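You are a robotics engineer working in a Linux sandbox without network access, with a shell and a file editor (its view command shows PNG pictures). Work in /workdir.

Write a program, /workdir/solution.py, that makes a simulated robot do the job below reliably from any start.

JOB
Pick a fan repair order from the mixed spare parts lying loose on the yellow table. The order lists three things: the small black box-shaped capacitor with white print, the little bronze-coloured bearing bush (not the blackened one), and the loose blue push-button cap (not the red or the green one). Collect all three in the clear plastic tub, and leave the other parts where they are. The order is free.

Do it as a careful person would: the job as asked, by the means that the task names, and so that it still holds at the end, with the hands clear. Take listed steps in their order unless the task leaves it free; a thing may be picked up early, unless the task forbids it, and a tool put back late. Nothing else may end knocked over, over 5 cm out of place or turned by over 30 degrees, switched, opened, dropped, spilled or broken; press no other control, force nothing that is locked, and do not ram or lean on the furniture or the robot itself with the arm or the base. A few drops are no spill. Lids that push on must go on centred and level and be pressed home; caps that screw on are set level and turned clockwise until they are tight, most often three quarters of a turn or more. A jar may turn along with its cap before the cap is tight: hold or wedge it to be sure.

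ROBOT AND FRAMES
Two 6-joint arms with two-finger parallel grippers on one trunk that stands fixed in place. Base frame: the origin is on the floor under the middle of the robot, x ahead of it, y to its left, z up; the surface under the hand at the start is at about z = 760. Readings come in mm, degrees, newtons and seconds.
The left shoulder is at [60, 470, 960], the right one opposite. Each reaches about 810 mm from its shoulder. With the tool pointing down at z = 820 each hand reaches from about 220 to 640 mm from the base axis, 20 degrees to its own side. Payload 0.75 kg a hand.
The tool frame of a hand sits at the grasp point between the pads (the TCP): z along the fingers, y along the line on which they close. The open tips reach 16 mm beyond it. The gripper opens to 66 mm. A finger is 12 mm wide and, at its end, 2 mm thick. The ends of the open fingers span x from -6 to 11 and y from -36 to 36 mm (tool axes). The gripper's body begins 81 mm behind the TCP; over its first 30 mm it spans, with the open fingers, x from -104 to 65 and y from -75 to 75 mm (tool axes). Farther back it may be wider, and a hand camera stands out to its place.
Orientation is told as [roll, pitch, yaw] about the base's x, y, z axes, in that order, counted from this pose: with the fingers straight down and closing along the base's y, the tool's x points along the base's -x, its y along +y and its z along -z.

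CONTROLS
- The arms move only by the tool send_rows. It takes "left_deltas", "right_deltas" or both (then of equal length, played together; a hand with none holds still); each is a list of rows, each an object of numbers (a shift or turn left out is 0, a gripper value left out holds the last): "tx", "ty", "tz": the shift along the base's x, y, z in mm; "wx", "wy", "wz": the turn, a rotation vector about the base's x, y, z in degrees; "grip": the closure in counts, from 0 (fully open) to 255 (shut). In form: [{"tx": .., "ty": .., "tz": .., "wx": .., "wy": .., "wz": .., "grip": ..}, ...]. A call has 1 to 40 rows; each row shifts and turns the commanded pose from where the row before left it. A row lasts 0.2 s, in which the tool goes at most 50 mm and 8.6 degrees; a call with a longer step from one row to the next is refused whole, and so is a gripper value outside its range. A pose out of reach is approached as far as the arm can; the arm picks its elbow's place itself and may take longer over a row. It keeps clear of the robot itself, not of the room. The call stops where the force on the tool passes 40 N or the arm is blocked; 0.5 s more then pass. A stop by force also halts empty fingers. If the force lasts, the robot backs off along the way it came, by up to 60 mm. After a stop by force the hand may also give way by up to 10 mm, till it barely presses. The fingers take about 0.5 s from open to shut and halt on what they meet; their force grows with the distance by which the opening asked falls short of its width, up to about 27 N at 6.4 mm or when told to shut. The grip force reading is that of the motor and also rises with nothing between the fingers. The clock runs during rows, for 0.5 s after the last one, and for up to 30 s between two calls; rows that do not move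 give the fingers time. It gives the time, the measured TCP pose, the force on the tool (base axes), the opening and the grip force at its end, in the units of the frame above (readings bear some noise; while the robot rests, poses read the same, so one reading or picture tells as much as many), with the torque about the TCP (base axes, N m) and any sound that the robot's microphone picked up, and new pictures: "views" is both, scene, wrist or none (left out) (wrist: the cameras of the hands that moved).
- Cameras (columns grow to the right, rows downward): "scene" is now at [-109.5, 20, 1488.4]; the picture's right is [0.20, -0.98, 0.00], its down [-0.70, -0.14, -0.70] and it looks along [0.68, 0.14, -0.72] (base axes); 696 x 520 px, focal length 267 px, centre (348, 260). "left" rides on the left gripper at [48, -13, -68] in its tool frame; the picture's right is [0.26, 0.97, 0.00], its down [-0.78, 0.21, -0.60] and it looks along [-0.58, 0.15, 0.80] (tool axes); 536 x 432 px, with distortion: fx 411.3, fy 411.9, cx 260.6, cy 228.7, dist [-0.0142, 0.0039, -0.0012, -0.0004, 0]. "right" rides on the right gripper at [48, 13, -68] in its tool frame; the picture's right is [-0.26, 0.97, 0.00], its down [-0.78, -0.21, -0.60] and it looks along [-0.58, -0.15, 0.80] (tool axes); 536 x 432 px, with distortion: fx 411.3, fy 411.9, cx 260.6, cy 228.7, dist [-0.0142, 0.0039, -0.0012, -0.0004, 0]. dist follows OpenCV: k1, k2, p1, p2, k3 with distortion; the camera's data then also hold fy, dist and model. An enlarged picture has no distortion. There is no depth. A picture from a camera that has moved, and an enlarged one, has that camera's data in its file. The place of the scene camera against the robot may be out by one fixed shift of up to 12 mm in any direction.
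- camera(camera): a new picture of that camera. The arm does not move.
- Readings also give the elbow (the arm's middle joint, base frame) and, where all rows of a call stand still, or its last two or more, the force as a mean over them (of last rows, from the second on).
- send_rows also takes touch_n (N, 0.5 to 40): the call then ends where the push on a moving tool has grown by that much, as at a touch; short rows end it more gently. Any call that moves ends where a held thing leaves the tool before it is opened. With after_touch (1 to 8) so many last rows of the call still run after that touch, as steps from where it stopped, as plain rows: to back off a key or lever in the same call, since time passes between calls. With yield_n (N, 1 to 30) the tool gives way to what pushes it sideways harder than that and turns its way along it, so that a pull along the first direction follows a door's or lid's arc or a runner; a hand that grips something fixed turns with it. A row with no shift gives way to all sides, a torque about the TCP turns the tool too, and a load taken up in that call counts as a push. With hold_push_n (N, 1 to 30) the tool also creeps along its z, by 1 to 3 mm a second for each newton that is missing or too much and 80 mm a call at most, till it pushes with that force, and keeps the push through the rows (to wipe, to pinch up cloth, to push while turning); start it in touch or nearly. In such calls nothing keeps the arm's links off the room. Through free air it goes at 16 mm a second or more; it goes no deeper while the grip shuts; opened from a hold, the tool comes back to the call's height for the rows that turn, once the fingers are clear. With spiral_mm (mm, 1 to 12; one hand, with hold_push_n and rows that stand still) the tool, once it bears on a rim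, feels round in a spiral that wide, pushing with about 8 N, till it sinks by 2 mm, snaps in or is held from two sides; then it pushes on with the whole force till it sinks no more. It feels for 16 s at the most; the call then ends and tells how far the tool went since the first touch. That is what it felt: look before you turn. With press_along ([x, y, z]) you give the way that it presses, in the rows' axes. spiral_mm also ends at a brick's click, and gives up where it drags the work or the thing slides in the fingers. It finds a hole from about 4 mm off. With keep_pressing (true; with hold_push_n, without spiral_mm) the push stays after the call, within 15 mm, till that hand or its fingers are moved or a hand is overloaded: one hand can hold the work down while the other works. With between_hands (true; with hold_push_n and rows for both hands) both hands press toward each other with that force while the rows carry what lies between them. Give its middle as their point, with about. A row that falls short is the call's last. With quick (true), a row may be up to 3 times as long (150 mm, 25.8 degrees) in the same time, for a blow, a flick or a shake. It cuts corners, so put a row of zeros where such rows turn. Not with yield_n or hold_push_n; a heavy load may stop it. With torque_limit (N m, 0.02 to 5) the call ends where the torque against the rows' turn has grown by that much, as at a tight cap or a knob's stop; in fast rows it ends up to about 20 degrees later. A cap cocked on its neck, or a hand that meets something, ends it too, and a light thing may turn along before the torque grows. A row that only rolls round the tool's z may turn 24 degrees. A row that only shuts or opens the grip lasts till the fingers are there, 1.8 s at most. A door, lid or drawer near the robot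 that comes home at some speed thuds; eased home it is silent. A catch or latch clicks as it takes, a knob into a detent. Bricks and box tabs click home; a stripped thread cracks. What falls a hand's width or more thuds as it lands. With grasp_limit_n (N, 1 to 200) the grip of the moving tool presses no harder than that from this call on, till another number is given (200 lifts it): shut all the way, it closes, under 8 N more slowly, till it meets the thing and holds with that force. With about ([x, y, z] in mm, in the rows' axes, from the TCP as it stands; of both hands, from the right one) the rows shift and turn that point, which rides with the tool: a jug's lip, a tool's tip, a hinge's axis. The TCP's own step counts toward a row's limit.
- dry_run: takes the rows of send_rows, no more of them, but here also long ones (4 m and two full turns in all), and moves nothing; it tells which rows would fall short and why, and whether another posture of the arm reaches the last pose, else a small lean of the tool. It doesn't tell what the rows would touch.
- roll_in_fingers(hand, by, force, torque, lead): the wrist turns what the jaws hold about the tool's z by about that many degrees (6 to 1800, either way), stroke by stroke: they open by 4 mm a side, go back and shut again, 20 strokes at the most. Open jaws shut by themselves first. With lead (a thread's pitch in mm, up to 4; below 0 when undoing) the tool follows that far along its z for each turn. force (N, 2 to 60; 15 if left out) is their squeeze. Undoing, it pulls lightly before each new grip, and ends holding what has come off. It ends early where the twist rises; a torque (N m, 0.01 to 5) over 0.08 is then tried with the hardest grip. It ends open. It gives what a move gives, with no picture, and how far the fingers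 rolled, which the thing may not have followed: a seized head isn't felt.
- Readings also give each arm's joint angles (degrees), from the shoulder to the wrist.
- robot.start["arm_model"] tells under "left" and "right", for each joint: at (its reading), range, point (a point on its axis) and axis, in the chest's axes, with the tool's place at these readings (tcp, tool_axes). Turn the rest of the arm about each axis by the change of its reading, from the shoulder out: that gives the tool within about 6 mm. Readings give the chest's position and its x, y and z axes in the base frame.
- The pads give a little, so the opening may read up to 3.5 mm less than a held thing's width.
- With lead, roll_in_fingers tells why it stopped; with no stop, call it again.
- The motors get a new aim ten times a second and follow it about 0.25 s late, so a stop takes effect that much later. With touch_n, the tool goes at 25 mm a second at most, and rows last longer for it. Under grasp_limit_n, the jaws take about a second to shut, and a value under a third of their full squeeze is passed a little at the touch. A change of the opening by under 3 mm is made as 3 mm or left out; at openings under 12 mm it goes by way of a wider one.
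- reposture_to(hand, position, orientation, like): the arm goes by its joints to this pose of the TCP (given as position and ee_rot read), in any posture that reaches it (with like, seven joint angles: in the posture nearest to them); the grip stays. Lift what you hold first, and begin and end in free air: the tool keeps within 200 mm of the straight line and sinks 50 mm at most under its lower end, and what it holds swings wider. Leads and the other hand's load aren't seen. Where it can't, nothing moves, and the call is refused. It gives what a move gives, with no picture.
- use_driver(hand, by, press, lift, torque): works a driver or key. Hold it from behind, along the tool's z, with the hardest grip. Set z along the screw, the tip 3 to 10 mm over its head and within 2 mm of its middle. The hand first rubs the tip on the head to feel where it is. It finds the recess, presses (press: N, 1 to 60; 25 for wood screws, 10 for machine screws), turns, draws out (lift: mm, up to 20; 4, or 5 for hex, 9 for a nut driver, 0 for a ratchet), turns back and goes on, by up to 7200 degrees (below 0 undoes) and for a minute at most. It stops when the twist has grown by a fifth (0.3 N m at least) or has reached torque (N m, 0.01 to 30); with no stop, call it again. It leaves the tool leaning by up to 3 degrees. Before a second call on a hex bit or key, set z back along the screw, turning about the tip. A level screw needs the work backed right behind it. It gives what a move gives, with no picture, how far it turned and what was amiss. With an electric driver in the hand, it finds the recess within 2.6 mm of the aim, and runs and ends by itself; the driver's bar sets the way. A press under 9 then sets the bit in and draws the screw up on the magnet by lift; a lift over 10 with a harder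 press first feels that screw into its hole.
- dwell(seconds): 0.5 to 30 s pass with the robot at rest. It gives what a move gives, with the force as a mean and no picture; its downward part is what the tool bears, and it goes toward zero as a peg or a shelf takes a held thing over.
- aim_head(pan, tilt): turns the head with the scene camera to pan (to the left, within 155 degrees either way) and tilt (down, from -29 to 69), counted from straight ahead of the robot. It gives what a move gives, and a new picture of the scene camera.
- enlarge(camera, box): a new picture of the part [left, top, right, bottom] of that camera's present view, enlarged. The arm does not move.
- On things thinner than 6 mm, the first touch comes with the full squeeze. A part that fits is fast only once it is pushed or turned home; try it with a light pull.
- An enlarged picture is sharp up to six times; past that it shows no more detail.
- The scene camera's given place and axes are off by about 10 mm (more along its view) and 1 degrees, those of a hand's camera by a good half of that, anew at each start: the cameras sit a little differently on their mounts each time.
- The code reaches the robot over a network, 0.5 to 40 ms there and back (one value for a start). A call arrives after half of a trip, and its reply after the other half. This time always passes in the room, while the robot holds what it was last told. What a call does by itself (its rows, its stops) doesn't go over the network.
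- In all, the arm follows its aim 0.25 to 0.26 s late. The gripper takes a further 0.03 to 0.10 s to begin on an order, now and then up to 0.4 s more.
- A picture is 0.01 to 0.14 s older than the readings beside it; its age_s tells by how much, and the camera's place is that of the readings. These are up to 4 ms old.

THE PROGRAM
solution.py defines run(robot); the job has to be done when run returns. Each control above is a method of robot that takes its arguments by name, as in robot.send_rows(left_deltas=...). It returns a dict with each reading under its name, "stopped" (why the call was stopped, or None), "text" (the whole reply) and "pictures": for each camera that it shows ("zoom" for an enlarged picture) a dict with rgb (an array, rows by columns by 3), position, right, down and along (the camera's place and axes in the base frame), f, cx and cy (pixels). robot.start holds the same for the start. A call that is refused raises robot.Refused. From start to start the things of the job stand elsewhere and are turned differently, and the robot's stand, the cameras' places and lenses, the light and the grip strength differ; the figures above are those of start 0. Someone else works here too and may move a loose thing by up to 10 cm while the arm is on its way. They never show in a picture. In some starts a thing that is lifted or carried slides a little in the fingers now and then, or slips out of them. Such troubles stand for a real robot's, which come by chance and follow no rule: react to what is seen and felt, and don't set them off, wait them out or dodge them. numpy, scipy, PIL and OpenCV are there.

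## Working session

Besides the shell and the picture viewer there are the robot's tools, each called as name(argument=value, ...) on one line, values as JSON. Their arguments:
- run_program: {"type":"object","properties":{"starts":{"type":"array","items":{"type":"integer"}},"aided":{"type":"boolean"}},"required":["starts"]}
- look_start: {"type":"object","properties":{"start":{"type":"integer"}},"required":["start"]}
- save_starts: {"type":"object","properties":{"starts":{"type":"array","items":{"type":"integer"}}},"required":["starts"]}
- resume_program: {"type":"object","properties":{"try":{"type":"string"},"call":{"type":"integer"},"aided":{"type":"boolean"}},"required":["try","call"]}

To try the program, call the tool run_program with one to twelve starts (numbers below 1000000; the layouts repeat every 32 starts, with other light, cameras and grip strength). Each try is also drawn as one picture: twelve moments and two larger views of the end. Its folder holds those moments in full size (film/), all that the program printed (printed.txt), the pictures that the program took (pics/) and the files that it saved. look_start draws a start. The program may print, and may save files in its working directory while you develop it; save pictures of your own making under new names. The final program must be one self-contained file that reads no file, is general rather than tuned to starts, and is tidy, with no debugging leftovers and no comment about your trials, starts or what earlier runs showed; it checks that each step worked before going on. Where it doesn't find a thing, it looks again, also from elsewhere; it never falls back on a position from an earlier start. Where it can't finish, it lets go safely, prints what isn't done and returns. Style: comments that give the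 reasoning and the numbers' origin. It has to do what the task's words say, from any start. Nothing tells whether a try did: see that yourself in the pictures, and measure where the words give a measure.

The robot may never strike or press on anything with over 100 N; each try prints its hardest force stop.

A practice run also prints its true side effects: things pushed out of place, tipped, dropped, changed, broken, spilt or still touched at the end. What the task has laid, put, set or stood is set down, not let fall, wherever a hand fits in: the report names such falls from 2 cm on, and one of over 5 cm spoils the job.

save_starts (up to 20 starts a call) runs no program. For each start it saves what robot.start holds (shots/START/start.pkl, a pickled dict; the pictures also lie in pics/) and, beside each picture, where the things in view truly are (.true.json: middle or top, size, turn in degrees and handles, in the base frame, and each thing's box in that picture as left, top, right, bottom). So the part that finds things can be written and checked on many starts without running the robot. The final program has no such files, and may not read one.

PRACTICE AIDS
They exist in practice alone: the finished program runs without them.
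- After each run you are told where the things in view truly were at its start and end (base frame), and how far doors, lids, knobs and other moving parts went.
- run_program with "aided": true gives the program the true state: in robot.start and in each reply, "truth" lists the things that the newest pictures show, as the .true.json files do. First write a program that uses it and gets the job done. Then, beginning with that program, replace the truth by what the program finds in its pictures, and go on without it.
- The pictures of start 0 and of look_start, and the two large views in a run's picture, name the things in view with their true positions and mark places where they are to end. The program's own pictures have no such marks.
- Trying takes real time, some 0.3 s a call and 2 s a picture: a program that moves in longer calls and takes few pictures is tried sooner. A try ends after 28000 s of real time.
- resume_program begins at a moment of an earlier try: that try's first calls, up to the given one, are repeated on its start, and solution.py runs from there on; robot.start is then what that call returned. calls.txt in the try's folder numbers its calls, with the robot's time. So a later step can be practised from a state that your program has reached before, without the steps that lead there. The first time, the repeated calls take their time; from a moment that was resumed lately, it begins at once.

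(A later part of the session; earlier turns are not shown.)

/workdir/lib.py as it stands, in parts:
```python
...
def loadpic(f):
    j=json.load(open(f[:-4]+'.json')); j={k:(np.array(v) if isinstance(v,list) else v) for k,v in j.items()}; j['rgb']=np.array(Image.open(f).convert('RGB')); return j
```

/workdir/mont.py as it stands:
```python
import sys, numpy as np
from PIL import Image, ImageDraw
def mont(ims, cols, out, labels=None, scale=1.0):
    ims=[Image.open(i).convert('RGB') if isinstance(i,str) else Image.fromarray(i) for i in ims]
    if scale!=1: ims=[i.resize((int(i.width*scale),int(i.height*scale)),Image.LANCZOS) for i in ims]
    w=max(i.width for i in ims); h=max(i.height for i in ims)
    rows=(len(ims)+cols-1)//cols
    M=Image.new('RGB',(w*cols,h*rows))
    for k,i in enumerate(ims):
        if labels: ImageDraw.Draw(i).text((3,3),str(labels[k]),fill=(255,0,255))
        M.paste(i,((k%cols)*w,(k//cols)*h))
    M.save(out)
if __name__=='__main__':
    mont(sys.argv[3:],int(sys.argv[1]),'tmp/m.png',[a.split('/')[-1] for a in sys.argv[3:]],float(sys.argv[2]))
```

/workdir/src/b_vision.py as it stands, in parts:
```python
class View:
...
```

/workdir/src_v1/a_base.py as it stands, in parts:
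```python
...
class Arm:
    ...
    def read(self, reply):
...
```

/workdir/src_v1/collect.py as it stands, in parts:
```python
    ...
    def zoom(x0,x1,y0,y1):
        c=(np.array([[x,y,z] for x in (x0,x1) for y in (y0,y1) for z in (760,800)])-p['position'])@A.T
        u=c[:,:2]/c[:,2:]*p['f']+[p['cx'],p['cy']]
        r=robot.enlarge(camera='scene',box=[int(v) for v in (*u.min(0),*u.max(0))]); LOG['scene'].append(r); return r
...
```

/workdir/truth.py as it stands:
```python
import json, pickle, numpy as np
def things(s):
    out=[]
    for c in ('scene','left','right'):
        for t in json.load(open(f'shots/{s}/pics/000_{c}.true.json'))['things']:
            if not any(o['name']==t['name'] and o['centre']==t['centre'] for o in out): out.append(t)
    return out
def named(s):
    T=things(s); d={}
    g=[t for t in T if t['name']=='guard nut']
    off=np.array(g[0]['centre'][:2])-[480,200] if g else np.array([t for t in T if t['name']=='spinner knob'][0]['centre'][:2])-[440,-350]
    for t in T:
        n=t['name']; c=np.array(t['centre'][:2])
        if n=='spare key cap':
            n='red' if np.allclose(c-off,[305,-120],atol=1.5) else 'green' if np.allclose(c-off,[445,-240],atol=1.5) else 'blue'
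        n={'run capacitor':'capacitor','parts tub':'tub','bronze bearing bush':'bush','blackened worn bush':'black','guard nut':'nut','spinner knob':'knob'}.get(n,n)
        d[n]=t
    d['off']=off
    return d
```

```bash
cd /workdir && cat src/c_things.py src/d_fingers.py
```

```text
class Shape:
    """A convex body as it rests on the table: points on its skin, about the middle of its foot."""

    def __init__(self, points, turns=True, tabs=(0, 0)):
        self.points = np.array(points, float)
        self.size = np.ptp(self.points, axis=0)
        self.turns, self.tabs = turns, np.array(tabs)


def lathe(*profile):
    angles = np.radians(np.arange(0, 360, 15))
    return np.array([(r * np.cos(a), r * np.sin(a), z) for r, z in profile for a in angles])


def block(length, width, height):
    corners = [(x * length / 2, y * width / 2, z) for x in (-1, 1) for y in (-1, 1) for z in (0, height)]
    return Shape(corners, tabs=(8 * (length == 27), 8 * (width == 27)))


CAP_SKIN = lathe((7.2, 0), (7.2, 16.5), (6, 18))
CAP = [Shape(CAP_SKIN, False), Shape(CAP_SKIN[:, ::-1] + [-9, 0, 7.2])]
BUSH = [Shape(lathe((5.1, 0), (6.9, 2.5), (7.5, 5.5), (6.9, 8.5), (5.1, 11)), False)]
KINDS = {
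    "capacitor": ("dark", [block(37, 27, 15), block(37, 15, 27), block(27, 15, 37)]),
    "bronze bush": ("bronze", BUSH),
    "blue cap": ("blue", CAP),
    "red cap": ("red", CAP),
    "green cap": ("green", CAP),
    "blackened bush": ("dark", BUSH),
    "knob": ("dark", [Shape(lathe((20.5, 0), (20.5, 4), (14.5, 27)), False)]),
    "guard nut": ("dark", [Shape(lathe((33, 0), (33, 13)), False)]),
}


@dataclass
class Thing:
    name: str
    at: np.ndarray
    yaw: float
    shape: Shape
    match: float


def placed(points, at, yaw):
    cos, sin = np.cos(np.radians(yaw)), np.sin(np.radians(yaw))
    return points @ np.array([[cos, sin, 0], [-sin, cos, 0], [0, 0, 1]]) + at


def silhouette(view, points, at, yaw):
    pixels = view.project(placed(points, at, yaw))
    return pixels[cv2.convexHull(pixels.astype(np.float32), returnPoints=False)[:, 0]]


def outside(polygon, pixels):
    sides = np.roll(polygon, -1, axis=0) - polygon
    normals = sides[:, ::-1] * [1, -1] / (np.linalg.norm(sides, axis=1, keepdims=True) + 1e-9)
    return (pixels @ normals.T - (polygon * normals).sum(axis=1)).max(axis=1)


def area(polygon):
    return cv2.contourArea(polygon.astype(np.float32))


def contours(mask):
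    return cv2.findContours(np.uint8(mask), cv2.RETR_EXTERNAL, cv2.CHAIN_APPROX_NONE)[0]


def filled(polygon, size):
    return cv2.fillPoly(np.zeros(size, np.uint8), [np.round(polygon * 16).astype(np.int32)], 1, shift=4) > 0


def fit_shape(view, name, shape, blob, unseen, outline, floor):
    start = np.r_[view.on_plane(np.argwhere(blob).mean(axis=0)[::-1], floor + shape.size[2] / 2)[:2], floor]
    if not 0.3 < blob.sum() / area(silhouette(view, shape.points, start, 45)) < 1.7:
        return None
    soft = 1.0 + view.scale(start)
    top = shape.points[shape.points[:, 2] == shape.size[2]] if name == "capacitor" else None

    def misses(pose):
        at, yaw = start + np.r_[pose[:2], 0], pose[2] * shape.turns
        miss = outside(silhouette(view, shape.points, at, yaw), outline) + 0.5
        if top is not None:
            miss = np.minimum(abs(miss), np.hypot(outside(silhouette(view, top, at, yaw), outline) + 0.5, 0.3 * soft))
        return np.arctan(miss / soft)

    poses = [np.array([0, 0, yaw], float) for yaw in (range(0, 180, 10) if shape.turns else [0])]
    poses.sort(key=lambda pose: np.sum(misses(pose) ** 2))
    fits = [optimize.least_squares(misses, pose, max_nfev=25, x_scale=[1, 1, 3]) for pose in poses[:4]]
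    pose = min(fits, key=lambda fit: fit.cost).x
    at, yaw = start + np.r_[pose[:2], 0], pose[2] * shape.turns
    hull = silhouette(view, shape.points, at, yaw)
    model = filled(hull, blob.shape) & ~unseen
    lacking = model & ~blob
    sides = 0 if top is None else (lacking & ~filled(silhouette(view, top, at, yaw), blob.shape)).sum()
    overlap = (model & blob).sum() / (blob.sum() + lacking.sum() - 0.5 * sides)
    unusual = shape is not KINDS[name][1][0]
    return Thing(name, at, yaw, shape, overlap - 0.4 * max(0.0, 1 - model.sum() / area(hull)) - 0.05 * unusual)


def find_things(view, floor=TABLE_Z):
    size = view.hidden.shape
    patches = [c for c in contours(view.table) if area(c) > 0.02 * view.table.size]
    if not patches:
        return []
    hidden = view.hidden | ~filled(cv2.convexHull(np.vstack(patches)), size)
    hidden[[0, -1]] = hidden[:, [0, -1]] = True
    white = (view.pale > 0.18) & (view.brightness > 0.45)
    found = []
    for colour, mask in view.masks.items():
        others = np.any([white] + [other for other in view.masks.values() if other is not mask], axis=0)
        for contour in contours(cv2.morphologyEx(np.uint8(mask & ~hidden), cv2.MORPH_CLOSE, np.ones((3, 3)))):
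            scale = view.scale(view.on_plane(contour[:, 0].mean(axis=0), floor))
            if not max(30, 50 * scale ** 2) < area(contour) < 6000 * scale ** 2:
                continue
            blob = filled(contour, size)
            if colour == "dark":
                blob &= grown(~grown(~blob & ~hidden, int(3.3 * scale)), int(4.3 * scale))
            around = grown(blob, 6) & ~grown(blob, 3) & ~hidden
            if view.table[around].sum() <= 0.3 * around.sum():
                continue
            blob = filled(cv2.convexHull(cv2.findNonZero(np.uint8(blob))), size) & ~hidden
            unseen = hidden | others & ~blob
            outline = np.argwhere(blob & grown(~blob, 1) & ~grown(unseen, 2))[:, ::-1]
            if len(outline) < 12:
                continue
            fits = [fit_shape(view, name, shape, blob, unseen, outline[::1 + len(outline) // 100], floor)
                    for name, (own, shapes) in KINDS.items() if own == colour for shape in shapes]
            fits = list(filter(None, fits))
            found += [fit for fit in fits if fit.match > max(0.55, *(other.match - 0.12 for other in fits))]
    return sorted(found, key=lambda thing: -thing.match)


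TUB_LINES = [rounded_box(58, 79, 17, 40, 1.5), rounded_box(55.5, 76.5, 17, 32, 3),
             rounded_box(47.5, 69, 13, 3, 3), rounded_box(39, 61, 9, 5, 3)]


def line_evidence(view, scale):
    ridge = cv2.morphologyEx(view.pale, cv2.MORPH_TOPHAT, np.ones((int(16 * scale),) * 2, np.uint8))
    ridge = cv2.dilate(np.clip(ridge / 0.07 - 0.3, 0, 1), np.ones((int(0.5 * scale + 0.6) * 2 + 1,) * 2, np.uint8))
    ridge = cv2.GaussianBlur(ridge, (0, 0), 0.7 * scale)
    seen = cv2.blur(np.float32(view.table), (int(24 * scale),) * 2) > 0.3
    seen &= ~view.hidden & ~grown(view.masks["dark"], 3)
    return (ridge - 0.3) * seen, seen


def find_tub(views, middle, reach, yaws, rises=(0,), cell=1.5, least=0.2):
    maps = [(view, *line_evidence(view, view.scale(middle))) for view in views]
    side = int(102 / cell)
    half = side + int(reach / cell)
    grid = np.mgrid[-half:half + 1, -half:half + 1, :1][..., 0].transpose(1, 2, 0) * cell + middle
    trials = []
    for rise in rises:
        planes = [sum(view.sample(evidence, view.project(grid + (rise + line[0, 2]) * UP)) for view, evidence, _ in maps)
                  for line in TUB_LINES]
        for yaw in yaws:
            score = 0
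            for line, plane in zip(TUB_LINES, planes):
                stencil = np.zeros((2 * side + 1,) * 2, np.float32)
                np.add.at(stencil, tuple(np.round(placed(line, 0, yaw)[:, :2] / cell + side).astype(int).T), 1)
                score = score + cv2.matchTemplate(plane, stencil, cv2.TM_CCORR)
            row, column = np.unravel_index(score.argmax(), score.shape)
            trials.append((score.max(), grid[row + side, column + side] + rise * UP, yaw))
    score, at, yaw = max(trials, key=lambda trial: trial[0])
    points = placed(np.vstack(TUB_LINES), at, yaw)
    count = sum(view.sample(seen, view.project(points)).sum() for view, _, seen in maps)
    return Thing("tub", at, yaw, None, score / max(count, least * len(points)))


FINGER_EDGE = np.array([[12.9, 12.35, -9.3], [7.87, 1.5, 15.7], [7.87, -0.1, 15.7], [-2.15, -0.1, 15.7], [-10.8, 2.2, -9.3]])


class HandCamera:
    def __init__(self, robot, arm):
        self.robot, self.arm = robot, arm
        picture = robot.start["pictures"][arm.side]
        self.axes = np.array([picture["right"], picture["down"], picture["along"]]) @ arm.rot
        self.place = (picture["position"] - arm.tip) @ arm.rot + TIP
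        self.trust = 0.0
        self.calibrate(View(picture, self.place, self.axes))

    def finger(self, sign):
        return (FINGER_EDGE + [0, self.arm.width / 2, 0]) * [1, sign, 1]

    def edges(self, view):
        pixels, normals = [], []
        for sign in (-1, 1):
            corners = view.project(self.finger(sign))
            for a, b, count in zip(corners, corners[1:], (16, 2, 10, 16)):
                pixels += list(np.linspace(a, b, count + 2)[1:-1])
                normals += [(b - a)[::-1] * [-sign, sign] / np.linalg.norm(b - a)] * count
        return np.array(pixels), np.array(normals)

    def calibrate(self, view):
        red = np.minimum(view.brightness, 0.9)
        smooth = cv2.GaussianBlur(red, (0, 0), 1.5)
        shifts = np.mgrid[-80:81:3, -80:81:3].reshape(2, -1, 1).transpose(1, 2, 0)
        trials = []
        for depth in np.arange(-20, 21, 2.0):
            view.position = self.place + depth * self.axes[2]
            pixels, normals = self.edges(view)
            contrast = np.nan_to_num(view.sample(smooth, pixels + 4 * normals + shifts, np.nan)
                                     - view.sample(smooth, pixels - 4 * normals + shifts, np.nan)).mean(axis=1)
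            trials.append((contrast.max(), view.position - shifts[contrast.argmax(), 0] @ self.axes[:2] / view.scale(TIP)))
        view.position = max(trials, key=lambda trial: trial[0])[1]
        for reach in (8, 4):
            pixels, normals = self.edges(view)
            steps = np.arange(-reach, reach, 0.25)
            profiles = view.sample(red, pixels[:, None] + steps[:, None] * normals[:, None], np.nan)
            slopes = np.nan_to_num(np.gradient(profiles, 0.25, axis=1))
            seen = pixels + steps[slopes.argmax(axis=1), None] * normals
            sharp = slopes.max(axis=1) > 0.04

            def misses(pose):
                view.position, view.axes = pose[:3], self.axes @ turn("xyz", pose[3:])
                return np.r_[((self.edges(view)[0] - seen) * normals).sum(axis=1) * sharp, pose[3:]]

            pose = optimize.least_squares(misses, np.r_[view.position, 0, 0, 0], loss="soft_l1", f_scale=0.7).x
            share = (sharp & (abs(misses(pose)[:-3]) < 1.0)).reshape(2, -1).mean(axis=1).min()
        if share > max(self.trust, 0.5):
            self.place, self.axes, self.trust = view.position, view.axes, share

    def look(self):
        view = View(self.robot.camera(camera=self.arm.side)["pictures"][self.arm.side], self.place, self.axes)
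        if self.trust < 0.9:
            self.calibrate(view)
        view.position, view.axes = self.place, self.axes
        for sign in (-1, 1):
            corners = view.project(self.finger(sign))
            near, far = (end + 20 * (end - tip) for tip, end in (corners[[1, 0]], corners[[3, 4]]))
            view.hidden |= grown(filled(np.vstack([near, corners, far]), view.hidden.shape), 4)
        view.position = self.arm.tip + self.arm.rot @ (self.place - TIP)
        view.axes = self.axes @ self.arm.rot.T
        return view
```

```bash
cd /workdir && cat src/e_plan.py src/f_job.py
```

```text
WRIST = 216.0
RELAY_COST = 25.0


@dataclass
class Plan:
    cost: float
    arm: Arm
    at: np.ndarray
    yaw: float
    lean: float
    opening: float
    room: float = 0.0


def apart(a, b):
    return np.linalg.norm((a - b)[..., :2], axis=-1)


def wrapped(degrees, period=360):
    return (degrees + period / 2) % period - period / 2


def heading(yaw):
    return np.array([np.cos(np.radians(yaw)), np.sin(np.radians(yaw)), 0.0])


def bearing(arm, at):
    return np.degrees(np.arctan2(*(at - arm.shoulder)[1::-1]))


def posts_of(thing):
    """Rows of x, y, radius and height."""
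    if thing.name == "tub":
        rings = [(TUB_LINES[0][::4], 3, 40), (TUB_LINES[1][::2], 0, 12)]
    elif thing.shape.turns:
        half = thing.shape.size[:2] / 2 + thing.shape.tabs - 4
        grid = [(x, y, 0) for x in np.linspace(-half[0], half[0], 5) for y in np.linspace(-half[1], half[1], 5)]
        rings = [(np.array(grid), 4.5, thing.shape.size[2])]
    else:
        rings = [(np.zeros((1, 3)), thing.shape.size[0] / 2, thing.shape.size[2])]
    return np.vstack([np.c_[placed(points, thing.at, thing.yaw)[:, :2], np.tile([radius, top], (len(points), 1))]
                      for points, radius, top in rings])


def hand_points(opening, load=0.0):
    fingers = [(x, sign * (opening / 2 + y), -h) for h in (0, 9, 18, 27, 36, 45, 56) for sign in (-1, 1)
               for x in (-5.5 - 0.35 * h, 0, 5.5 + 0.21 * h) for y in (0, 2 + 0.45 * h)]
    camera = [(x, y, z) for x, z in ((35, -76), (48, -70), (60, -78)) for y in (-24, -8, 8, 24)]
    body = [(x, y, -97) for x in (-107, 62) for y in range(-75, 76, 15)]
    held = [(x, y * (opening / 2 - 5), 0) for x in (-load, load) for y in (-1, 0, 1) if load]
    return np.array(fingers + camera + body + held)


def clearance(points, posts):
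    beside = distance.cdist(points[:, :2], posts[:, :2]) - posts[:, 2]
    above = points[:, 2:] - TABLE_Z - posts[:, 3]
    return np.maximum(beside, above).min(initial=50.0)


def stance_cost(arm, at, yaw, lean):
    x, y, _ = at - arm.shoulder
    swing = abs(wrapped(yaw - math.degrees(math.atan2(y, x))))
    back = WRIST * math.sin(math.radians(lean))
    reach = math.hypot(x - back * math.cos(math.radians(yaw)), y - back * math.sin(math.radians(yaw)))
    if not 220 < reach < 580 or swing > 115:
        return np.inf
    return 0.03 * swing + 0.1 * lean + 0.006 * lean ** 2 + 0.02 * max(0.0, reach - 545) ** 2


def cheapest(plans, posts, wanted, load=0.0):
    best = None
    for plan in sorted(plans, key=lambda plan: plan.cost):
        if plan.cost >= (best.cost if best else np.inf):
            break
        points = hand_points(plan.opening, load) @ tool_axes(plan.yaw, plan.lean).T + plan.at
        plan.room = clearance(points, posts[apart(posts, plan.at[[0, 1, 2, 2]]) < 160])
        plan.cost += 60 * max(0.0, 1 - plan.room / wanted) ** 2
        if plan.room > 0 and (not best or plan.cost < best.cost):
            best = plan
    return best


def plan_grasp(arm, thing, posts):
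    shape, radial = thing.shape, bearing(arm, thing.at)
    if shape.turns:
        grips = [(thing.yaw + 90 * (axis + 1) + half, shape.size[axis] + 2 * shape.tabs[axis], 2 * shape.tabs[axis])
                 for axis in (0, 1) for half in (0, 180)]
    else:
        grips = [(radial + swing, shape.size[0], 0) for swing in range(-105, 106, 15)]
    plans = []
    for (yaw, width, awkward), lean, spare in product(grips, (0, 7, 14, 20, 25, 30, 35), (18, 10)):
        yaw = radial + wrapped(yaw - radial)
        sight = thing.at + np.linspace([15, 0, -28], [45, 0, -84], 8) @ tool_axes(yaw, lean).T
        cost = stance_cost(arm, thing.at, yaw, lean) + awkward + 0.5 * (18 - spare) + 0.15 * lean
        plans.append(Plan(cost + 6 * (clearance(sight, posts) < 8), arm, thing.at, yaw, lean, width + spare))
    return cheapest(plans, posts, 12)


def plan_set_down(arm, spots, posts, width, wanted):
    plans = []
    for at, cost in spots:
        for yaw, lean in product(bearing(arm, at) + np.array([-25, 0, 25]), range(0, 51, 5)):
            plans.append(Plan(cost + stance_cost(arm, at, yaw, lean), arm, at, yaw, lean, width + 9))
    return cheapest(plans, posts, wanted, 22 if width > 22 else 8)


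def tub_spots(tub):
    return [(placed(np.array([x, y, drop]), tub.at, tub.yaw), 0.1 * (56 - abs(y)) + 2 * drop)
            for x in range(-32, 33, 8) for y in range(-56, 57, 8) for drop in (0, 13)]


def relay_spots(taker, tub):
    spots = [np.array([x, y, TABLE_Z]) for x in range(250, 500, 15) for y in range(-150, 151, 15)]
    return [(at, 0.1 * max(0.0, apart(at, taker.shoulder) - 520)) for at in spots if not inside(tub, at, 25)]


def inside(tub, at, margin=0.0):
    return bool(np.all(abs(placed(at - tub.at, 0, -tub.yaw)[:2]) < np.array([52, 74]) + margin))


ORDER = ("capacitor", "bronze bush", "blue cap")
CARRY = 58.0
SQUEEZE_N = 15.0


class Job:
    def __init__(self, robot):
        self.robot = robot
        self.arms = [Arm(robot, side) for side in ("left", "right")]
        self.cameras = {arm: HandCamera(robot, arm) for arm in self.arms}
        self.scene = robot.aim_head(pan=0, tilt=52)["pictures"]["scene"]
        self.things = {}
        self.clutter = np.zeros((0, 4))
        self.offset = np.zeros(3)
        self.busy = self.held = None

    def tile(self, y):
        corners = np.array([(x, y + side, z) for x in (190, 700) for side in (-240, 240) for z in (TABLE_Z, TABLE_Z + 40)])
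        pixels = View(self.scene).project(corners)
        box = np.clip([pixels.min(axis=0), pixels.max(axis=0)], 0, self.scene["rgb"].shape[1::-1]).ravel()
        return View(self.robot.enlarge(camera="scene", box=box.astype(int).tolist())["pictures"]["zoom"])

    def recognise(self, views):
        found = sorted((thing for view in views for thing in find_things(view)), key=lambda thing: -thing.match)
        things = {}
        for thing in found:
            thing.at[2] = TABLE_Z
            if thing.match > 0.7 and thing.name not in things and all(apart(thing.at, other.at) > 12 for other in things.values()):
                things[thing.name] = thing
        tub = find_tub(views, np.array([450, -100, TABLE_Z]), 400, range(0, 180, 4), cell=2)
        tub = find_tub(views, tub.at, 6, tub.yaw + np.arange(-3, 4), cell=1)
        if tub.match > 0.25:
            things["tub"] = tub
        return things

    def survey(self):
        views = [self.tile(y) for y in (-400, -100, 200)]
        self.things = self.recognise(views)
        grid = np.mgrid[190:760:10, -650:451:10, TABLE_Z:TABLE_Z + 1][..., 0].transpose(1, 2, 0)
        bare = sum(view.sample(grown(view.table, 5), view.project(grid)) for view in views) > 0
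        for thing in self.things.values():
            bare |= apart(grid, thing.at) < (110 if thing.name == "tub" else thing.shape.size.sum() / 2)
        self.clutter = np.c_[grid[~bare][:, :2], np.zeros((~bare).sum()), np.full((~bare).sum(), 30)]

    def missing(self):
        return [name for name in ORDER if not ({name, "tub"} <= self.things.keys() and inside(self.things["tub"], self.things[name].at))]

    def posts(self, without):
        posts = [self.clutter]
        for name, thing in self.things.items():
            if name != without:
                give = 4 if name in ORDER and name not in self.missing() else 0
                posts.append(posts_of(thing) - [0, 0, give, give])
        return np.vstack(posts)

    def plan_delivery(self, name, width):
        """For each arm: its way into the tub, or None where the other arm had better take over; and the cost."""
        plans = [plan_set_down(arm, tub_spots(self.things["tub"]), self.posts(name), width, 12) for arm in self.arms]
        costs = [plan.cost if plan else np.inf for plan in plans]
        if min(costs) == np.inf:
            raise Trouble("neither hand has room in the tub")
        return {arm: (plan, cost) if cost <= other + RELAY_COST else (None, other + RELAY_COST)
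                for arm, plan, cost, other in zip(self.arms, plans, costs, costs[::-1])}

    def sight(self, name, expected, within):
        found = find_things(self.cameras[self.busy].look(), expected[2])
        near = [thing for thing in found if thing.name == name and apart(thing.at, expected) < within]
        if not near:
            raise Trouble(f"the {name} is not where it was")
        return max(near, key=lambda thing: thing.match)

    def confirm_surroundings(self, target):
        for name, thing in self.recognise([self.tile(target.at[1])]).items():
            known = self.things.get(name)
            near = apart(thing.at, target.at) < (220 if name == "tub" else 120)
            if near and thing.match > (0.35 if name == "tub" else 0.85) and known and apart(thing.at, known.at) > 12:
                raise Trouble(f"the {name} has been moved")

    def pick(self, name):
        thing, posts = self.things[name], self.posts(name)
        delivery = self.plan_delivery(name, thing.shape.size[0] - 2)
        plans = [plan_grasp(arm, thing, posts) for arm in self.arms]
        plan = min(filter(None, plans), key=lambda plan: plan.cost + delivery[plan.arm][1], default=None)
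        if not plan:
            raise Trouble(f"neither hand can get at the {name}")
        arm = self.busy = plan.arm
        goal = thing.at + self.offset
        arm.go(hover(plan, goal, 130), plan.yaw, plan.lean, step=45)
        arm.go(hover(plan, goal, 90))
        seen = self.sight(name, goal, 50)
        thing.shape, thing.yaw = seen.shape, seen.yaw
        plan = plan_grasp(arm, thing, posts)
        if not plan:
            raise Trouble(f"there is no room for the fingers round the {name}")
        goal = np.r_[seen.at[:2], TABLE_Z]
        arm.open_to(plan.opening)
        arm.go(hover(plan, goal, 55), plan.yaw, plan.lean)
        goal = self.sight(name, goal, 20).at
        self.confirm_surroundings(thing)
        top = thing.shape.size[2] + 9
        arm.go(hover(plan, goal, top), step=15)
        for _ in range(4):
            goal = self.sight(name, goal, 12).at
            if apart(hover(plan, goal, top), arm.tip) < 2.5:
                break
            arm.nudge(hover(plan, goal, top))
        self.offset[:2] = (goal - thing.at)[:2]
        for _ in range(3):
            arm.nudge(goal + 8 * UP)
            arm.touch_down(goal[2] - 14)
            if arm.tip[2] > goal[2] + 9:
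                raise Trouble(f"the fingers stopped above the table beside the {name}")
            if thing.shape.size[0] > 25:
                break
            goal = self.sight_beside(name, goal)
            across, along, _ = abs(placed(goal - arm.tip, 0, -plan.yaw))
            if across < 2.8 and along < 5:
                break
            arm.go(arm.tip + 12 * UP)
        arm.send([{"grip": 255}], grasp_limit_n=SQUEEZE_N)
        if not 6 < arm.width < plan.opening - 4:
            raise Trouble(f"the fingers did not close on the {name}")
        self.held = name
        arm.go(hover(plan, np.r_[arm.tip[:2], max(arm.tip[2], TABLE_Z)], CARRY), step=20)

    def sight_beside(self, name, goal):
        arm = self.busy
        floor = arm.tip[2] - 1 - 5 * np.sin(np.radians(arm.lean))
        seen = self.sight(name, np.r_[goal[:2], floor], 12)
        ray = seen.at + seen.shape.size[2] / 2 * UP - arm.tip - arm.rot @ (self.cameras[arm].place - TIP)
        return seen.at + ray * (floor - seen.at[2]) / ray[2]

    def check_hold(self):
        if self.busy.width < 6:
            raise Trouble(f"the {self.held} has slipped out")

    def sight_tub(self, expected, within):
        yaws = self.things["tub"].yaw + np.arange(-6, 7, 2)
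        tub = find_tub([self.cameras[self.busy].look()], expected, within, yaws, np.arange(-12, 13, 3))
        if tub.match < 0.4:
            raise Trouble("the tub is not where it was")
        return tub

    def deliver(self):
        arm, name, tub = self.busy, self.held, self.things["tub"]
        self.check_hold()
        plan = self.plan_delivery(name, arm.width)[arm][0]
        relay = plan is None
        if relay:
            taker = self.arms[arm is self.arms[0]]
            plan = plan_set_down(arm, relay_spots(taker, tub), self.posts(name), arm.width, 40)
            if not plan:
                raise Trouble("there is no free spot for handing over")
        drop = plan.at[2] - TABLE_Z
        goal = plan.at + self.offset - drop * UP
        arm.go(hover(plan, goal, CARRY + 3), plan.yaw, plan.lean)
        self.check_hold()
        if not relay:
            seen = self.sight_tub(tub.at + self.offset, 35)
            goal = seen.at + (plan.at - tub.at) * [1, 1, 0]
            arm.go(hover(plan, goal, 30), step=15)
            seen = self.sight_tub(seen.at, 12)
            goal = seen.at + (plan.at - tub.at) * [1, 1, 0]
        else:
            arm.go(hover(plan, goal, 30), step=15)
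        self.check_hold()
        arm.nudge(hover(plan, goal, drop + 2 if drop else 16))
        if not drop:
            arm.touch_down(goal[2] - 14)
        arm.open_to(arm.width + 9)
        self.held = None
        arm.go(hover(plan, np.r_[arm.tip[:2], goal[2]], 80), step=15)

    def stand_clear(self):
        for arm in self.arms:
            if apart(arm.tip, arm.home) > 30 or arm.tip[2] < 950:
                if arm is self.busy:
                    arm.go(np.r_[arm.tip[:2], 0] * 0.7 + arm.home * [0.3, 0.3, 0] + 930 * UP, step=45)
                    arm.go(arm.home, 0, 0, step=45)
                arm.jump(arm.home)
            if arm.width < 60:
                arm.open_to(66)
        self.busy = None

    def back_off(self):
        arm = self.busy
        if self.held and arm.width < 6:
            self.held = None
        if not self.held and arm.squeeze > 3:
            arm.open_to(arm.width + 9)
        rise = max(TABLE_Z + CARRY + 10 - arm.tip[2], 10)
        back = -heading(arm.yaw) * np.tan(np.radians(arm.lean)) + UP
        arm.send([dict(zip(("tx", "ty", "tz"), (back * rise / 4).tolist()))] * 4)
        arm.jump(arm.tip + 10 * UP, arm.yaw, arm.lean)

    def step(self):
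        if self.held:
            self.deliver()
        self.stand_clear()
        self.survey()
        missing = self.missing()
        if missing:
            visible = [name for name in missing if name in self.things]
            if not visible or "tub" not in self.things:
                raise Trouble("cannot see " + ", ".join(missing))
            self.pick(visible[0])
        return not missing


def hover(plan, goal, height):
    back = height * np.tan(np.radians(min(plan.lean, 30))) + 0.5 * np.clip(height - 55, 0, 50)
    return goal + height * UP - back * heading(plan.yaw)


def run(robot):
    job = Job(robot)
    for _ in range(14):
        try:
            if job.step():
                print("All three parts are in the tub.")
                return
        except Trouble as trouble:
            print("Looking again:", trouble)
            if job.busy:
                job.back_off()
            if job.held:
                job.things.update(job.recognise([job.tile(y) for y in (-300, 0)]))
    print("Not done:", job.missing())
```

```bash
cd /workdir && cat src/z_debug.py lib.py t8.py t5.py ov.py build.sh
```

```text
# ---- debugging wrappers ----
import pickle, time
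np.set_printoptions(precision=1, suppress=True, linewidth=200)
LOGF = open('log.txt', 'w'); COUNT = [0]; STATE = {}
def log(*a): print(*a, file=LOGF, flush=True)
def overlay(v, found, tub=None):
    im = np.clip(v.rgb, 0, 255).astype(np.uint8).copy()
    im[v.hidden] = im[v.hidden] // 2 + np.array([0, 0, 60], np.uint8)
    for t in found:
        h = silhouette(v, t.shape, t.at, t.yaw); cv2.polylines(im, [np.round(h * 16).astype(np.int32)], True, (255, 0, 255), 1, cv2.LINE_AA, 4)
        cv2.putText(im, f'{t.name[:7]} {t.match:.2f} {t.at[2]-760:.0f}', tuple((h.max(0) + [-30, 12]).astype(int).tolist()), 0, .45, (255, 255, 255), 1, cv2.LINE_AA)
    if tub is not None:
        for p in v.project(placed(np.vstack(TUB_LINES), tub.at, tub.yaw))[::3]:
            if abs(p).max() < 2000: cv2.circle(im, tuple(p.round().astype(int).tolist()), 1, (255, 0, 0), -1)
        cv2.putText(im, f'tub {tub.match:.2f} {tub.at[2]-760:.0f}', (5, 30), 0, .5, (255, 255, 255), 1, cv2.LINE_AA)
    return im
def save(im, tag):
    COUNT[0] += 1; cv2.imwrite(f'o{COUNT[0]:03d}_{tag}.jpg', im[..., ::-1]); return COUNT[0]
_ft = find_things
def find_things(view, floor=TABLE_Z):
    f = _ft(view, floor); n = save(overlay(view, f), 'w' if view.hidden.any() else 's')
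    log(f'   #{n}', [f'{t.name[:7]} {t.at} y{t.yaw:.0f} m{t.match:.2f}' + ('' if t.shape is KINDS[t.name][1][0] else ' ODD') for t in f]); return f
_tb = find_tub
def find_tub(views, middle, reach, *a, **k):
    t = _tb(views, middle, reach, *a, **k)
    if reach < 300: log(f'   tub {t.at} y{t.yaw:.0f} m{t.match:.2f}', save(overlay(views[0], [], t), 't') if views[0].hidden.any() else '')
    return t
def wrap(cls, name):
    f = getattr(cls, name)
    def g(self, *a, **k):
        try: return f(self, *a, **k)
        finally: log(f' {self.side[0]} {name}', *[np.round(x, 1) for x in a], '->', self.tip, 'err', (self.tip - a[0]) if a and np.ndim(a[0]) else '', f'w{self.width:.1f} sq{self.squeeze:.1f} F', self.force)
    setattr(cls, name, g)
for n in ('go', 'nudge', 'touch_down', 'open_to', 'jump'): wrap(Arm, n)
_send = Arm.send
def send(self, rows, **o):
    try: _send(self, rows, **o)
    finally:
        if len(rows) == 1: log(f'      . {self.tip} w{self.width:.1f} F {self.force} lead {self.aim - self.q}')
Arm.send = send
_ch = cheapest
def cheapest(*a):
    p = _ch(*a)
    log('  plan', p and f'{p.arm.side} c{p.cost:.0f} at {p.at} yaw {p.yaw:.0f} lean {p.lean} open {p.opening:.0f} room {p.room:.1f}'); return p
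_cal = HandCamera.calibrate
def cal(self, v):
    _cal(self, v); log('  calib', self.arm.side, self.place, round(self.trust, 2))
HandCamera.calibrate = cal
def stage(name):
    f = getattr(Job, name)
    def g(self, *a):
        log('==', name, *a)
        try: return f(self, *a)
        except Trouble as t: log('!! TROUBLE', t); raise
    setattr(Job, name, g)
for n in ('pick', 'deliver', 'survey', 'back_off', 'stand_clear'): stage(n)
import glob
DEBUG=False; DEBUG_IM=[]
for _f in sorted(glob.glob('/workdir/src/[a-h]_*.py')): exec(compile(open(_f).read(),_f,'exec'))
np.set_printoptions(precision=1,suppress=True,linewidth=200)
import pickle,json,time,sys
from mont import mont
from truth import named
def overlay(v,found,tub=None):
    im=np.clip(v.rgb,0,255).astype(np.uint8).copy()
    im[v.hidden]=im[v.hidden]//2+np.array([0,0,80],np.uint8)
    for t in [t for i,t in enumerate(found) if all(np.hypot(*(t.at-o.at)[:2])>12 for o in found[:i])]:
        h=silhouette(v,t.shape.points,t.at,t.yaw); cv2.polylines(im,[np.round(h*16).astype(np.int32)],True,(255,0,255),1,cv2.LINE_AA,4)
        cv2.putText(im,f'{t.name[:7]} {t.match:.2f} ',tuple((h.max(0)+[-30,12]).astype(int).tolist()),0,.42,(255,255,255),1,cv2.LINE_AA)
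    if tub is not None:
        for p in v.project(placed(np.vstack(TUB_LINES),tub.at,tub.yaw))[::3]: cv2.circle(im,tuple(p.round().astype(int).tolist()),1,(255,0,0),-1)
        cv2.putText(im,f'tub {tub.match:.2f} {tub.at[2]-760:.0f}',(5,30),0,.5,(255,255,255),1,cv2.LINE_AA)
    return im
class Fake:
    def __init__(s,start): s.start=start
    def camera(s,camera): return s.next
from PIL import Image
def loadpic(f):
    j=json.load(open(f[:-4]+'.json')); j={k:(np.array(v) if isinstance(v,list) else v) for k,v in j.items()}; j['rgb']=np.array(Image.open(f).convert('RGB')); return j
exec(open('lib.py').read())
ims=[]
def show(f): return ' '.join(f"{t.name[:5]}{'' if t.shape is KINDS[t.name][1][0] else '*'}:{t.match:.2f}" for t in f)
for d,tub in (('007_start0',(461,11)),('008_start2',(571,4)),('008_start3',(444,-91)),('008_start5',(435,-83)),('008_start6',(481,-167)),('008_start7',(486,-35)),('008_start1',(547,12)),('008_start4',(482,-40))):
    F=sorted(glob.glob(f'runs/{d}/pics/*zoom.png'))[-3:]; P=[loadpic(f) for f in F]
    p=min(P,key=lambda p:abs(View(p).project(np.r_[tub,780])[0]-348)); v=View(p); u=v.project(np.r_[tub,780]).astype(int)
    t0=time.time(); f=find_things(v); t1=time.time(); V=[View(p) for p in P]
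    t=find_tub(V,np.array([450,-100,760.]),400,range(0,180,4),cell=2,least=.5); t=find_tub(V,t.at,6,t.yaw+np.arange(-3,4),cell=1,least=.5)
    print(d,f'{t1-t0:.1f} {time.time()-t1:.1f} tub {t.match:.2f}',t.at[:2]-tub,show(f))
    sl=np.s_[u[1]-80:u[1]+80,max(u[0]-105,0):u[0]+105]
    ims.append(cv2.resize(overlay(v,f)[sl],None,fx=2,fy=2))
def wrist(d,side,k,w):
    st=pickle.load(open(f"shots/{d.split('start')[1]}/start.pkl",'rb')); R=Fake(st); a=Arm(R,side); 
    c=HandCamera(R,a); p0=st['pictures'][side]; A0=np.array([p0['right'],p0['down'],p0['along']])@a.rot; P0=(p0['position']-a.tip)@a.rot
    p=loadpic(sorted(glob.glob(f'runs/{d}/pics/*{side}.png'))[k]); a.rot=np.array([p['right'],p['down'],p['along']]).T@A0; a.tip=p['position']-a.rot@P0; a.width=w; c.trust=1
    R.next={'pictures':{side:p}}; v=c.look(); f=find_things(v,761); print(d,k,a.tip,show(f),f[0].at if f else '',f[0].yaw if f else ''); ims.append(cv2.resize(overlay(v,f),None,fx=.78,fy=.78))
for k,w in ((1,66),(2,55),(3,55)): wrist('008_start1','right',k,w); wrist('008_start6','right',k,w)
wrist('008_start4','right',1,66); wrist('008_start9','left',-1,32)
mont(ims,4,'tmp/m.png')
exec(open('lib.py').read())
NM={'capacitor':'capacitor','bush':'bronze bush','blue':'blue cap','red':'red cap','green':'green cap','black':'blackened bush','knob':'knob','nut':'guard nut','tub':'tub'}
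for s in range(32):
    N=named(s); R=Fake(pickle.load(open(f'shots/{s}/start.pkl','rb'))); arms=[Arm(R,k) for k in ('left','right')]
    T={n:Thing(n,np.r_[N[k]['centre'][:2],760],N[k]['yaw'],KINDS[n][1][0] if n!='tub' else None,1) for k,n in NM.items() if k in N}
    out=f"{s:2} d={min(apart(T['tub'].at,a.shoulder) for a in arms):.0f}"; t0=time.time()
    for n in [n for n in ('capacitor','bronze bush','blue cap') if n in T]:
        posts=np.vstack([posts_of(t) for k,t in T.items() if k!=n]); w=T[n].shape.size[0]-2
        P=[plan_set_down(a,tub_spots(T['tub']),posts,w,12) for a in arms]; G=[plan_grasp(a,T[n],posts) for a in arms]
        c=[p.cost if p else np.inf for p in P]; tot=[(g.cost if g else np.inf)+min(c[i],RELAY_COST+c[1-i]) for i,g in enumerate(G)]; i=int(np.argmin(tot)); j=i if c[i]<=RELAY_COST+c[1-i] else 1-i
        g,p=G[i],P[j]
        if not p or not g: out+=' | FAIL'; continue
        out+=f" | {g.arm.side[0]} sw{wrapped(g.yaw-bearing(g.arm,g.at)):4.0f} l{g.lean:2} o{g.opening:2.0f} r{g.room:2.0f} {'>' if i==j else 'R'} l{p.lean:2} r{p.room:2.0f} R{apart(p.at-WRIST*np.sin(np.radians(p.lean))*heading(p.yaw),p.arm.shoulder):.0f} z{p.at[2]-760:.0f} c{p.cost:2.0f}"
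        T[n].at=p.at; T[n].yaw=p.yaw+90
    print(out,round(time.time()-t0,1))
import sys,glob
from mont import mont
# ov.py run_start cols scale n n n  (or run_start:n)
d=sys.argv[1]; F=[]
for a in sys.argv[4:]:
    dd,a=a.split(':') if ':' in a else (d,a)
    lo,hi=(a.split('-')*2)[:2]
    for n in range(int(lo),int(hi)+1): F+=glob.glob(f'runs/{dd}/o{n:03d}_*.jpg')
mont(F,int(sys.argv[2]),'tmp/m.png',[f[5:] for f in F],float(sys.argv[3]))
cd /workdir; cat src/[a-h]_*.py > solution.py; [ "$1" = clean ] || cat src/z_debug.py >> solution.py; python3 -c "import ast;ast.parse(open('solution.py').read())"
```

```bash
cd /workdir && python3 t8.py
```

```text
007_start0 0.6 0.5 tub 0.67 [-2.  9.] capac:0.95 knob:0.90 red c:0.85 green:0.84 capac:0.81 bronz:0.81 green*:0.77 red c*:0.74 black:0.59
008_start2 0.4 0.4 tub 0.48 [  7. -14.] bronz:0.95 knob:0.94 green:0.90 green*:0.86 red c:0.82 capac:0.80 red c*:0.75 bronz:0.70
008_start3 0.6 0.5 tub 0.67 [-23.   1.] red c:0.93 green:0.91 guard:0.91 capac:0.85 bronz:0.81 capac:0.80 capac*:0.80 knob:0.79 knob:0.79 capac*:0.78 capac*:0.78 black:0.77 capac*:0.75
008_start5 0.6 0.4 tub 0.54 [-2. 21.] knob:0.95 capac:0.92 red c:0.89 bronz:0.89 green:0.89 green*:0.81 guard:0.78 black:0.78 knob:0.77
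008_start6 0.3 0.5 tub 0.58 [16. 12.] guard:0.95 capac:0.92 bronz:0.86 red c:0.86 green:0.84 green*:0.81 black:0.75 red c*:0.75 black:0.72 black:0.62
008_start7 0.6 0.4 tub 0.52 [10.  6.] capac:0.96 knob:0.94 bronz:0.92 red c:0.91 green:0.87 green*:0.81
008_start1 0.4 0.4 tub 0.50 [ 9. 23.] knob:0.94 capac:0.93 bronz:0.91 red c:0.89 blue :0.88 blue *:0.85 red c*:0.77
008_start4 0.2 0.4 tub 0.69 [-6.  9.] blue :0.96 guard:0.92 red c:0.91 bronz:0.87 green:0.87 blue *:0.85 green*:0.79 black:0.72 black:0.71
008_start1 1 [394.8 -67.7 847.2] capac:0.90 capac*:0.84 [405.1 -76.2 761. ] 110.12523246104095
008_start6 1 [ 337.9 -184.7  848.9] blue :0.92 bronz:0.91 capac:0.89 blue *:0.82 capac*:0.78 capac*:0.59 [385.  -27.2 761. ] 0.0
008_start1 2 [407.2 -74.8 813. ] capac:0.91 capac*:0.81 [406.4 -77.  761. ] 110.42752703960811
008_start6 2 [ 325.  -177.9  813.4] blue :0.94 capac:0.89 capac*:0.79 capac*:0.79 [386.1 -27.7 761. ] 0.0
008_start1 3 [410.3 -78.8 772.3] capac:0.89 capac*:0.82 [407.1 -78.3 761. ] 110.30453930352795
008_start6 3 [ 325.8 -177.   780.7] capac:0.87 capac*:0.83 blue :0.63 blue *:0.60 [ 326.4 -181.2  761. ] 161.89875087494642
008_start4 1 [ 272.  -420.3  851.3] knob:0.83 bronz:0.82 capac:0.72 red c*:0.65 red c:0.65 [ 259.  -396.9  761. ] 0.0
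008_start9 -1 [390.4 -38.6 762.9] green:0.87 blue :0.83 capac:0.60 [ 543.8 -249.1  761. ] 0.0
```

View /workdir/tmp/m.png

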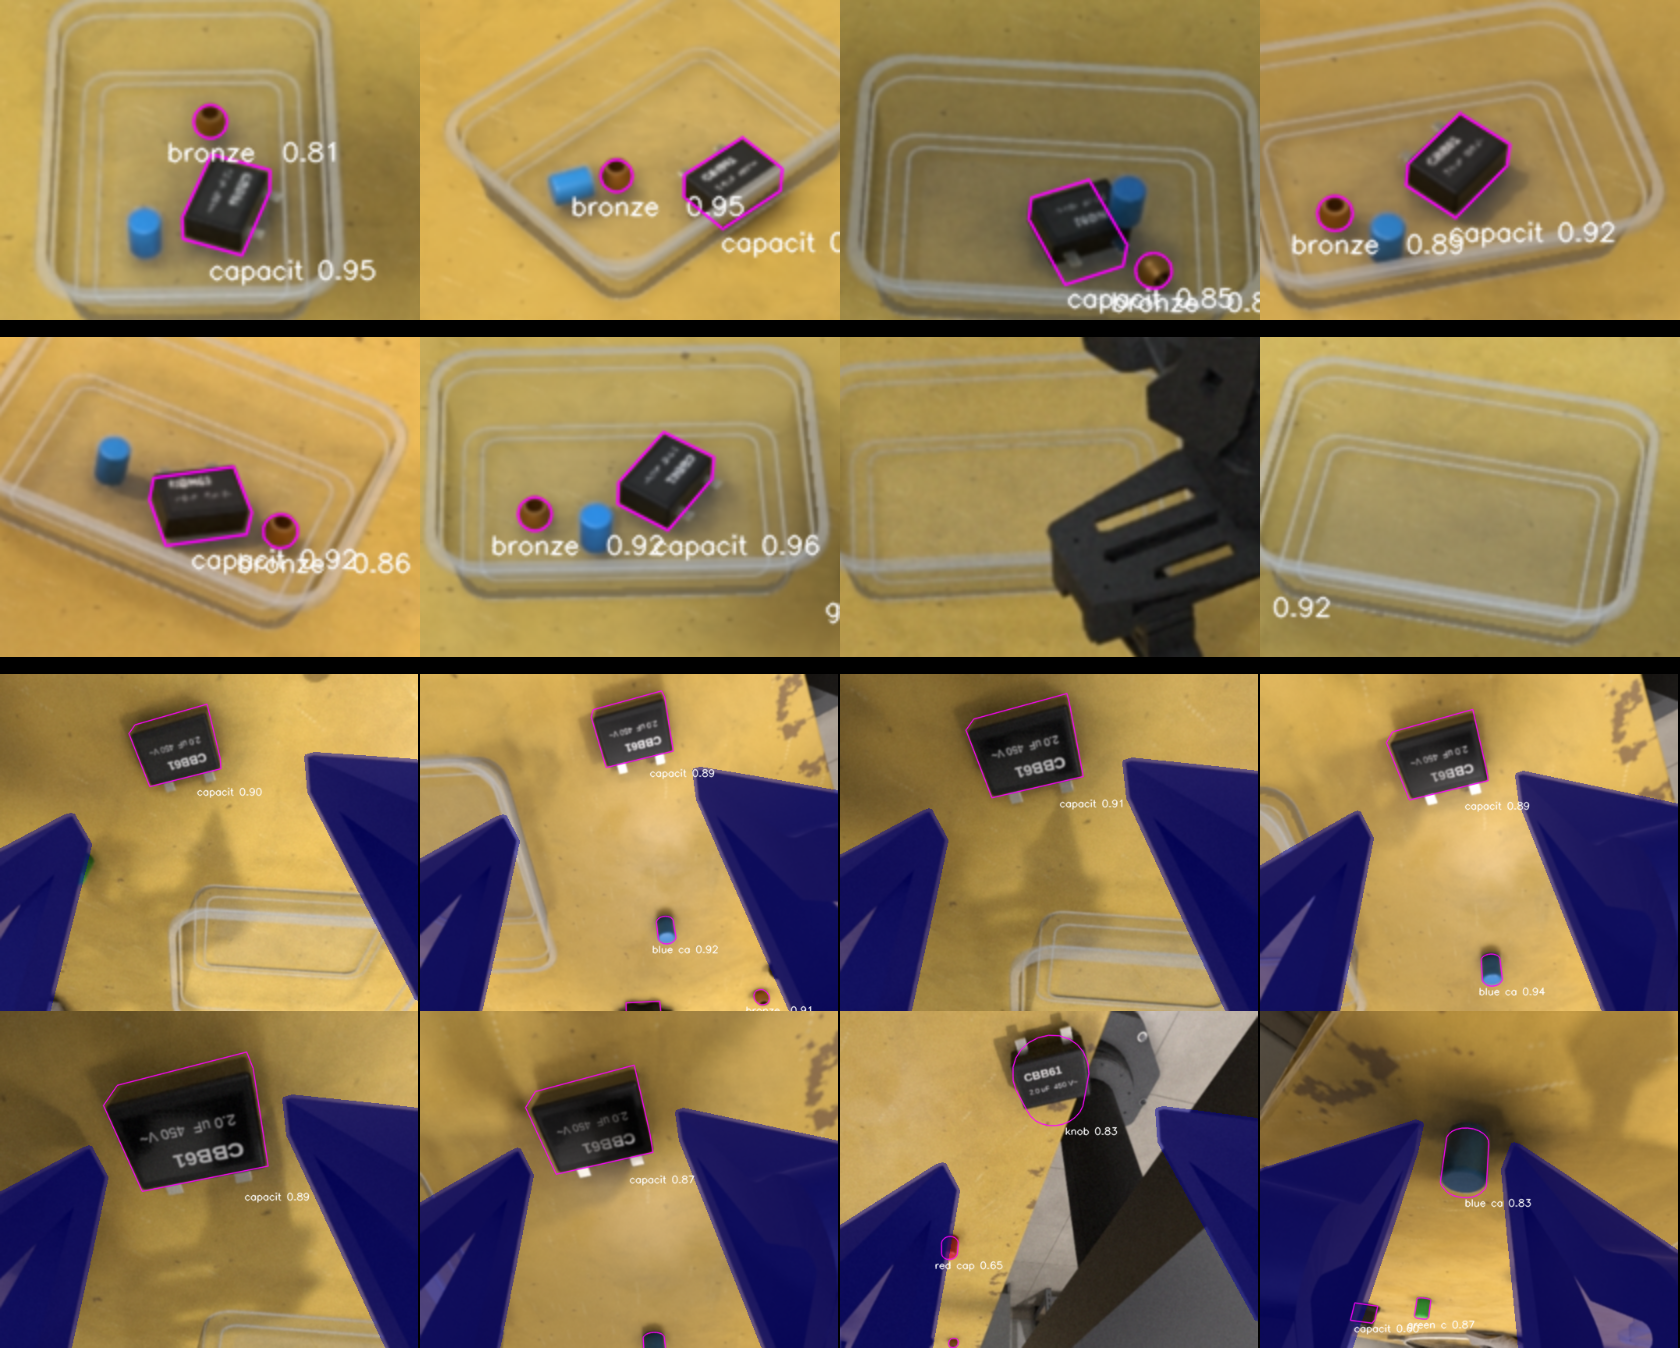

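```bash
cd /workdir && cat > t9.py <<'EOF'
exec(open('lib.py').read())
d='008_start7'
F=sorted(glob.glob(f'runs/{d}/pics/*zoom.png'))[-3:]; P=[loadpic(f) for f in F]
p=P[1]; v=View(p)
m=v.masks['blue']; ys,xs=np.nonzero(m); print(len(ys), ys.mean(), xs.mean())
y,x=int(ys.mean()),int(xs.mean()); sl=np.s_[y-25:y+25,x-25:x+25]
white=(v.pale>0.18)&(v.brightness>0.45)
ims=[cv2.resize(np.uint8(v.rgb[sl]),None,fx=6,fy=6,interpolation=0)]
for k in (m,white,v.table,v.masks['dark'],v.masks['green']): ims.append(cv2.resize(np.dstack([np.uint8(k[sl])*255]*3),None,fx=6,fy=6,interpolation=0))
mont(ims,6,'tmp/m.png')
EOF
python3 t9.py
```

```text
420 198.7904761904762 227.65
```

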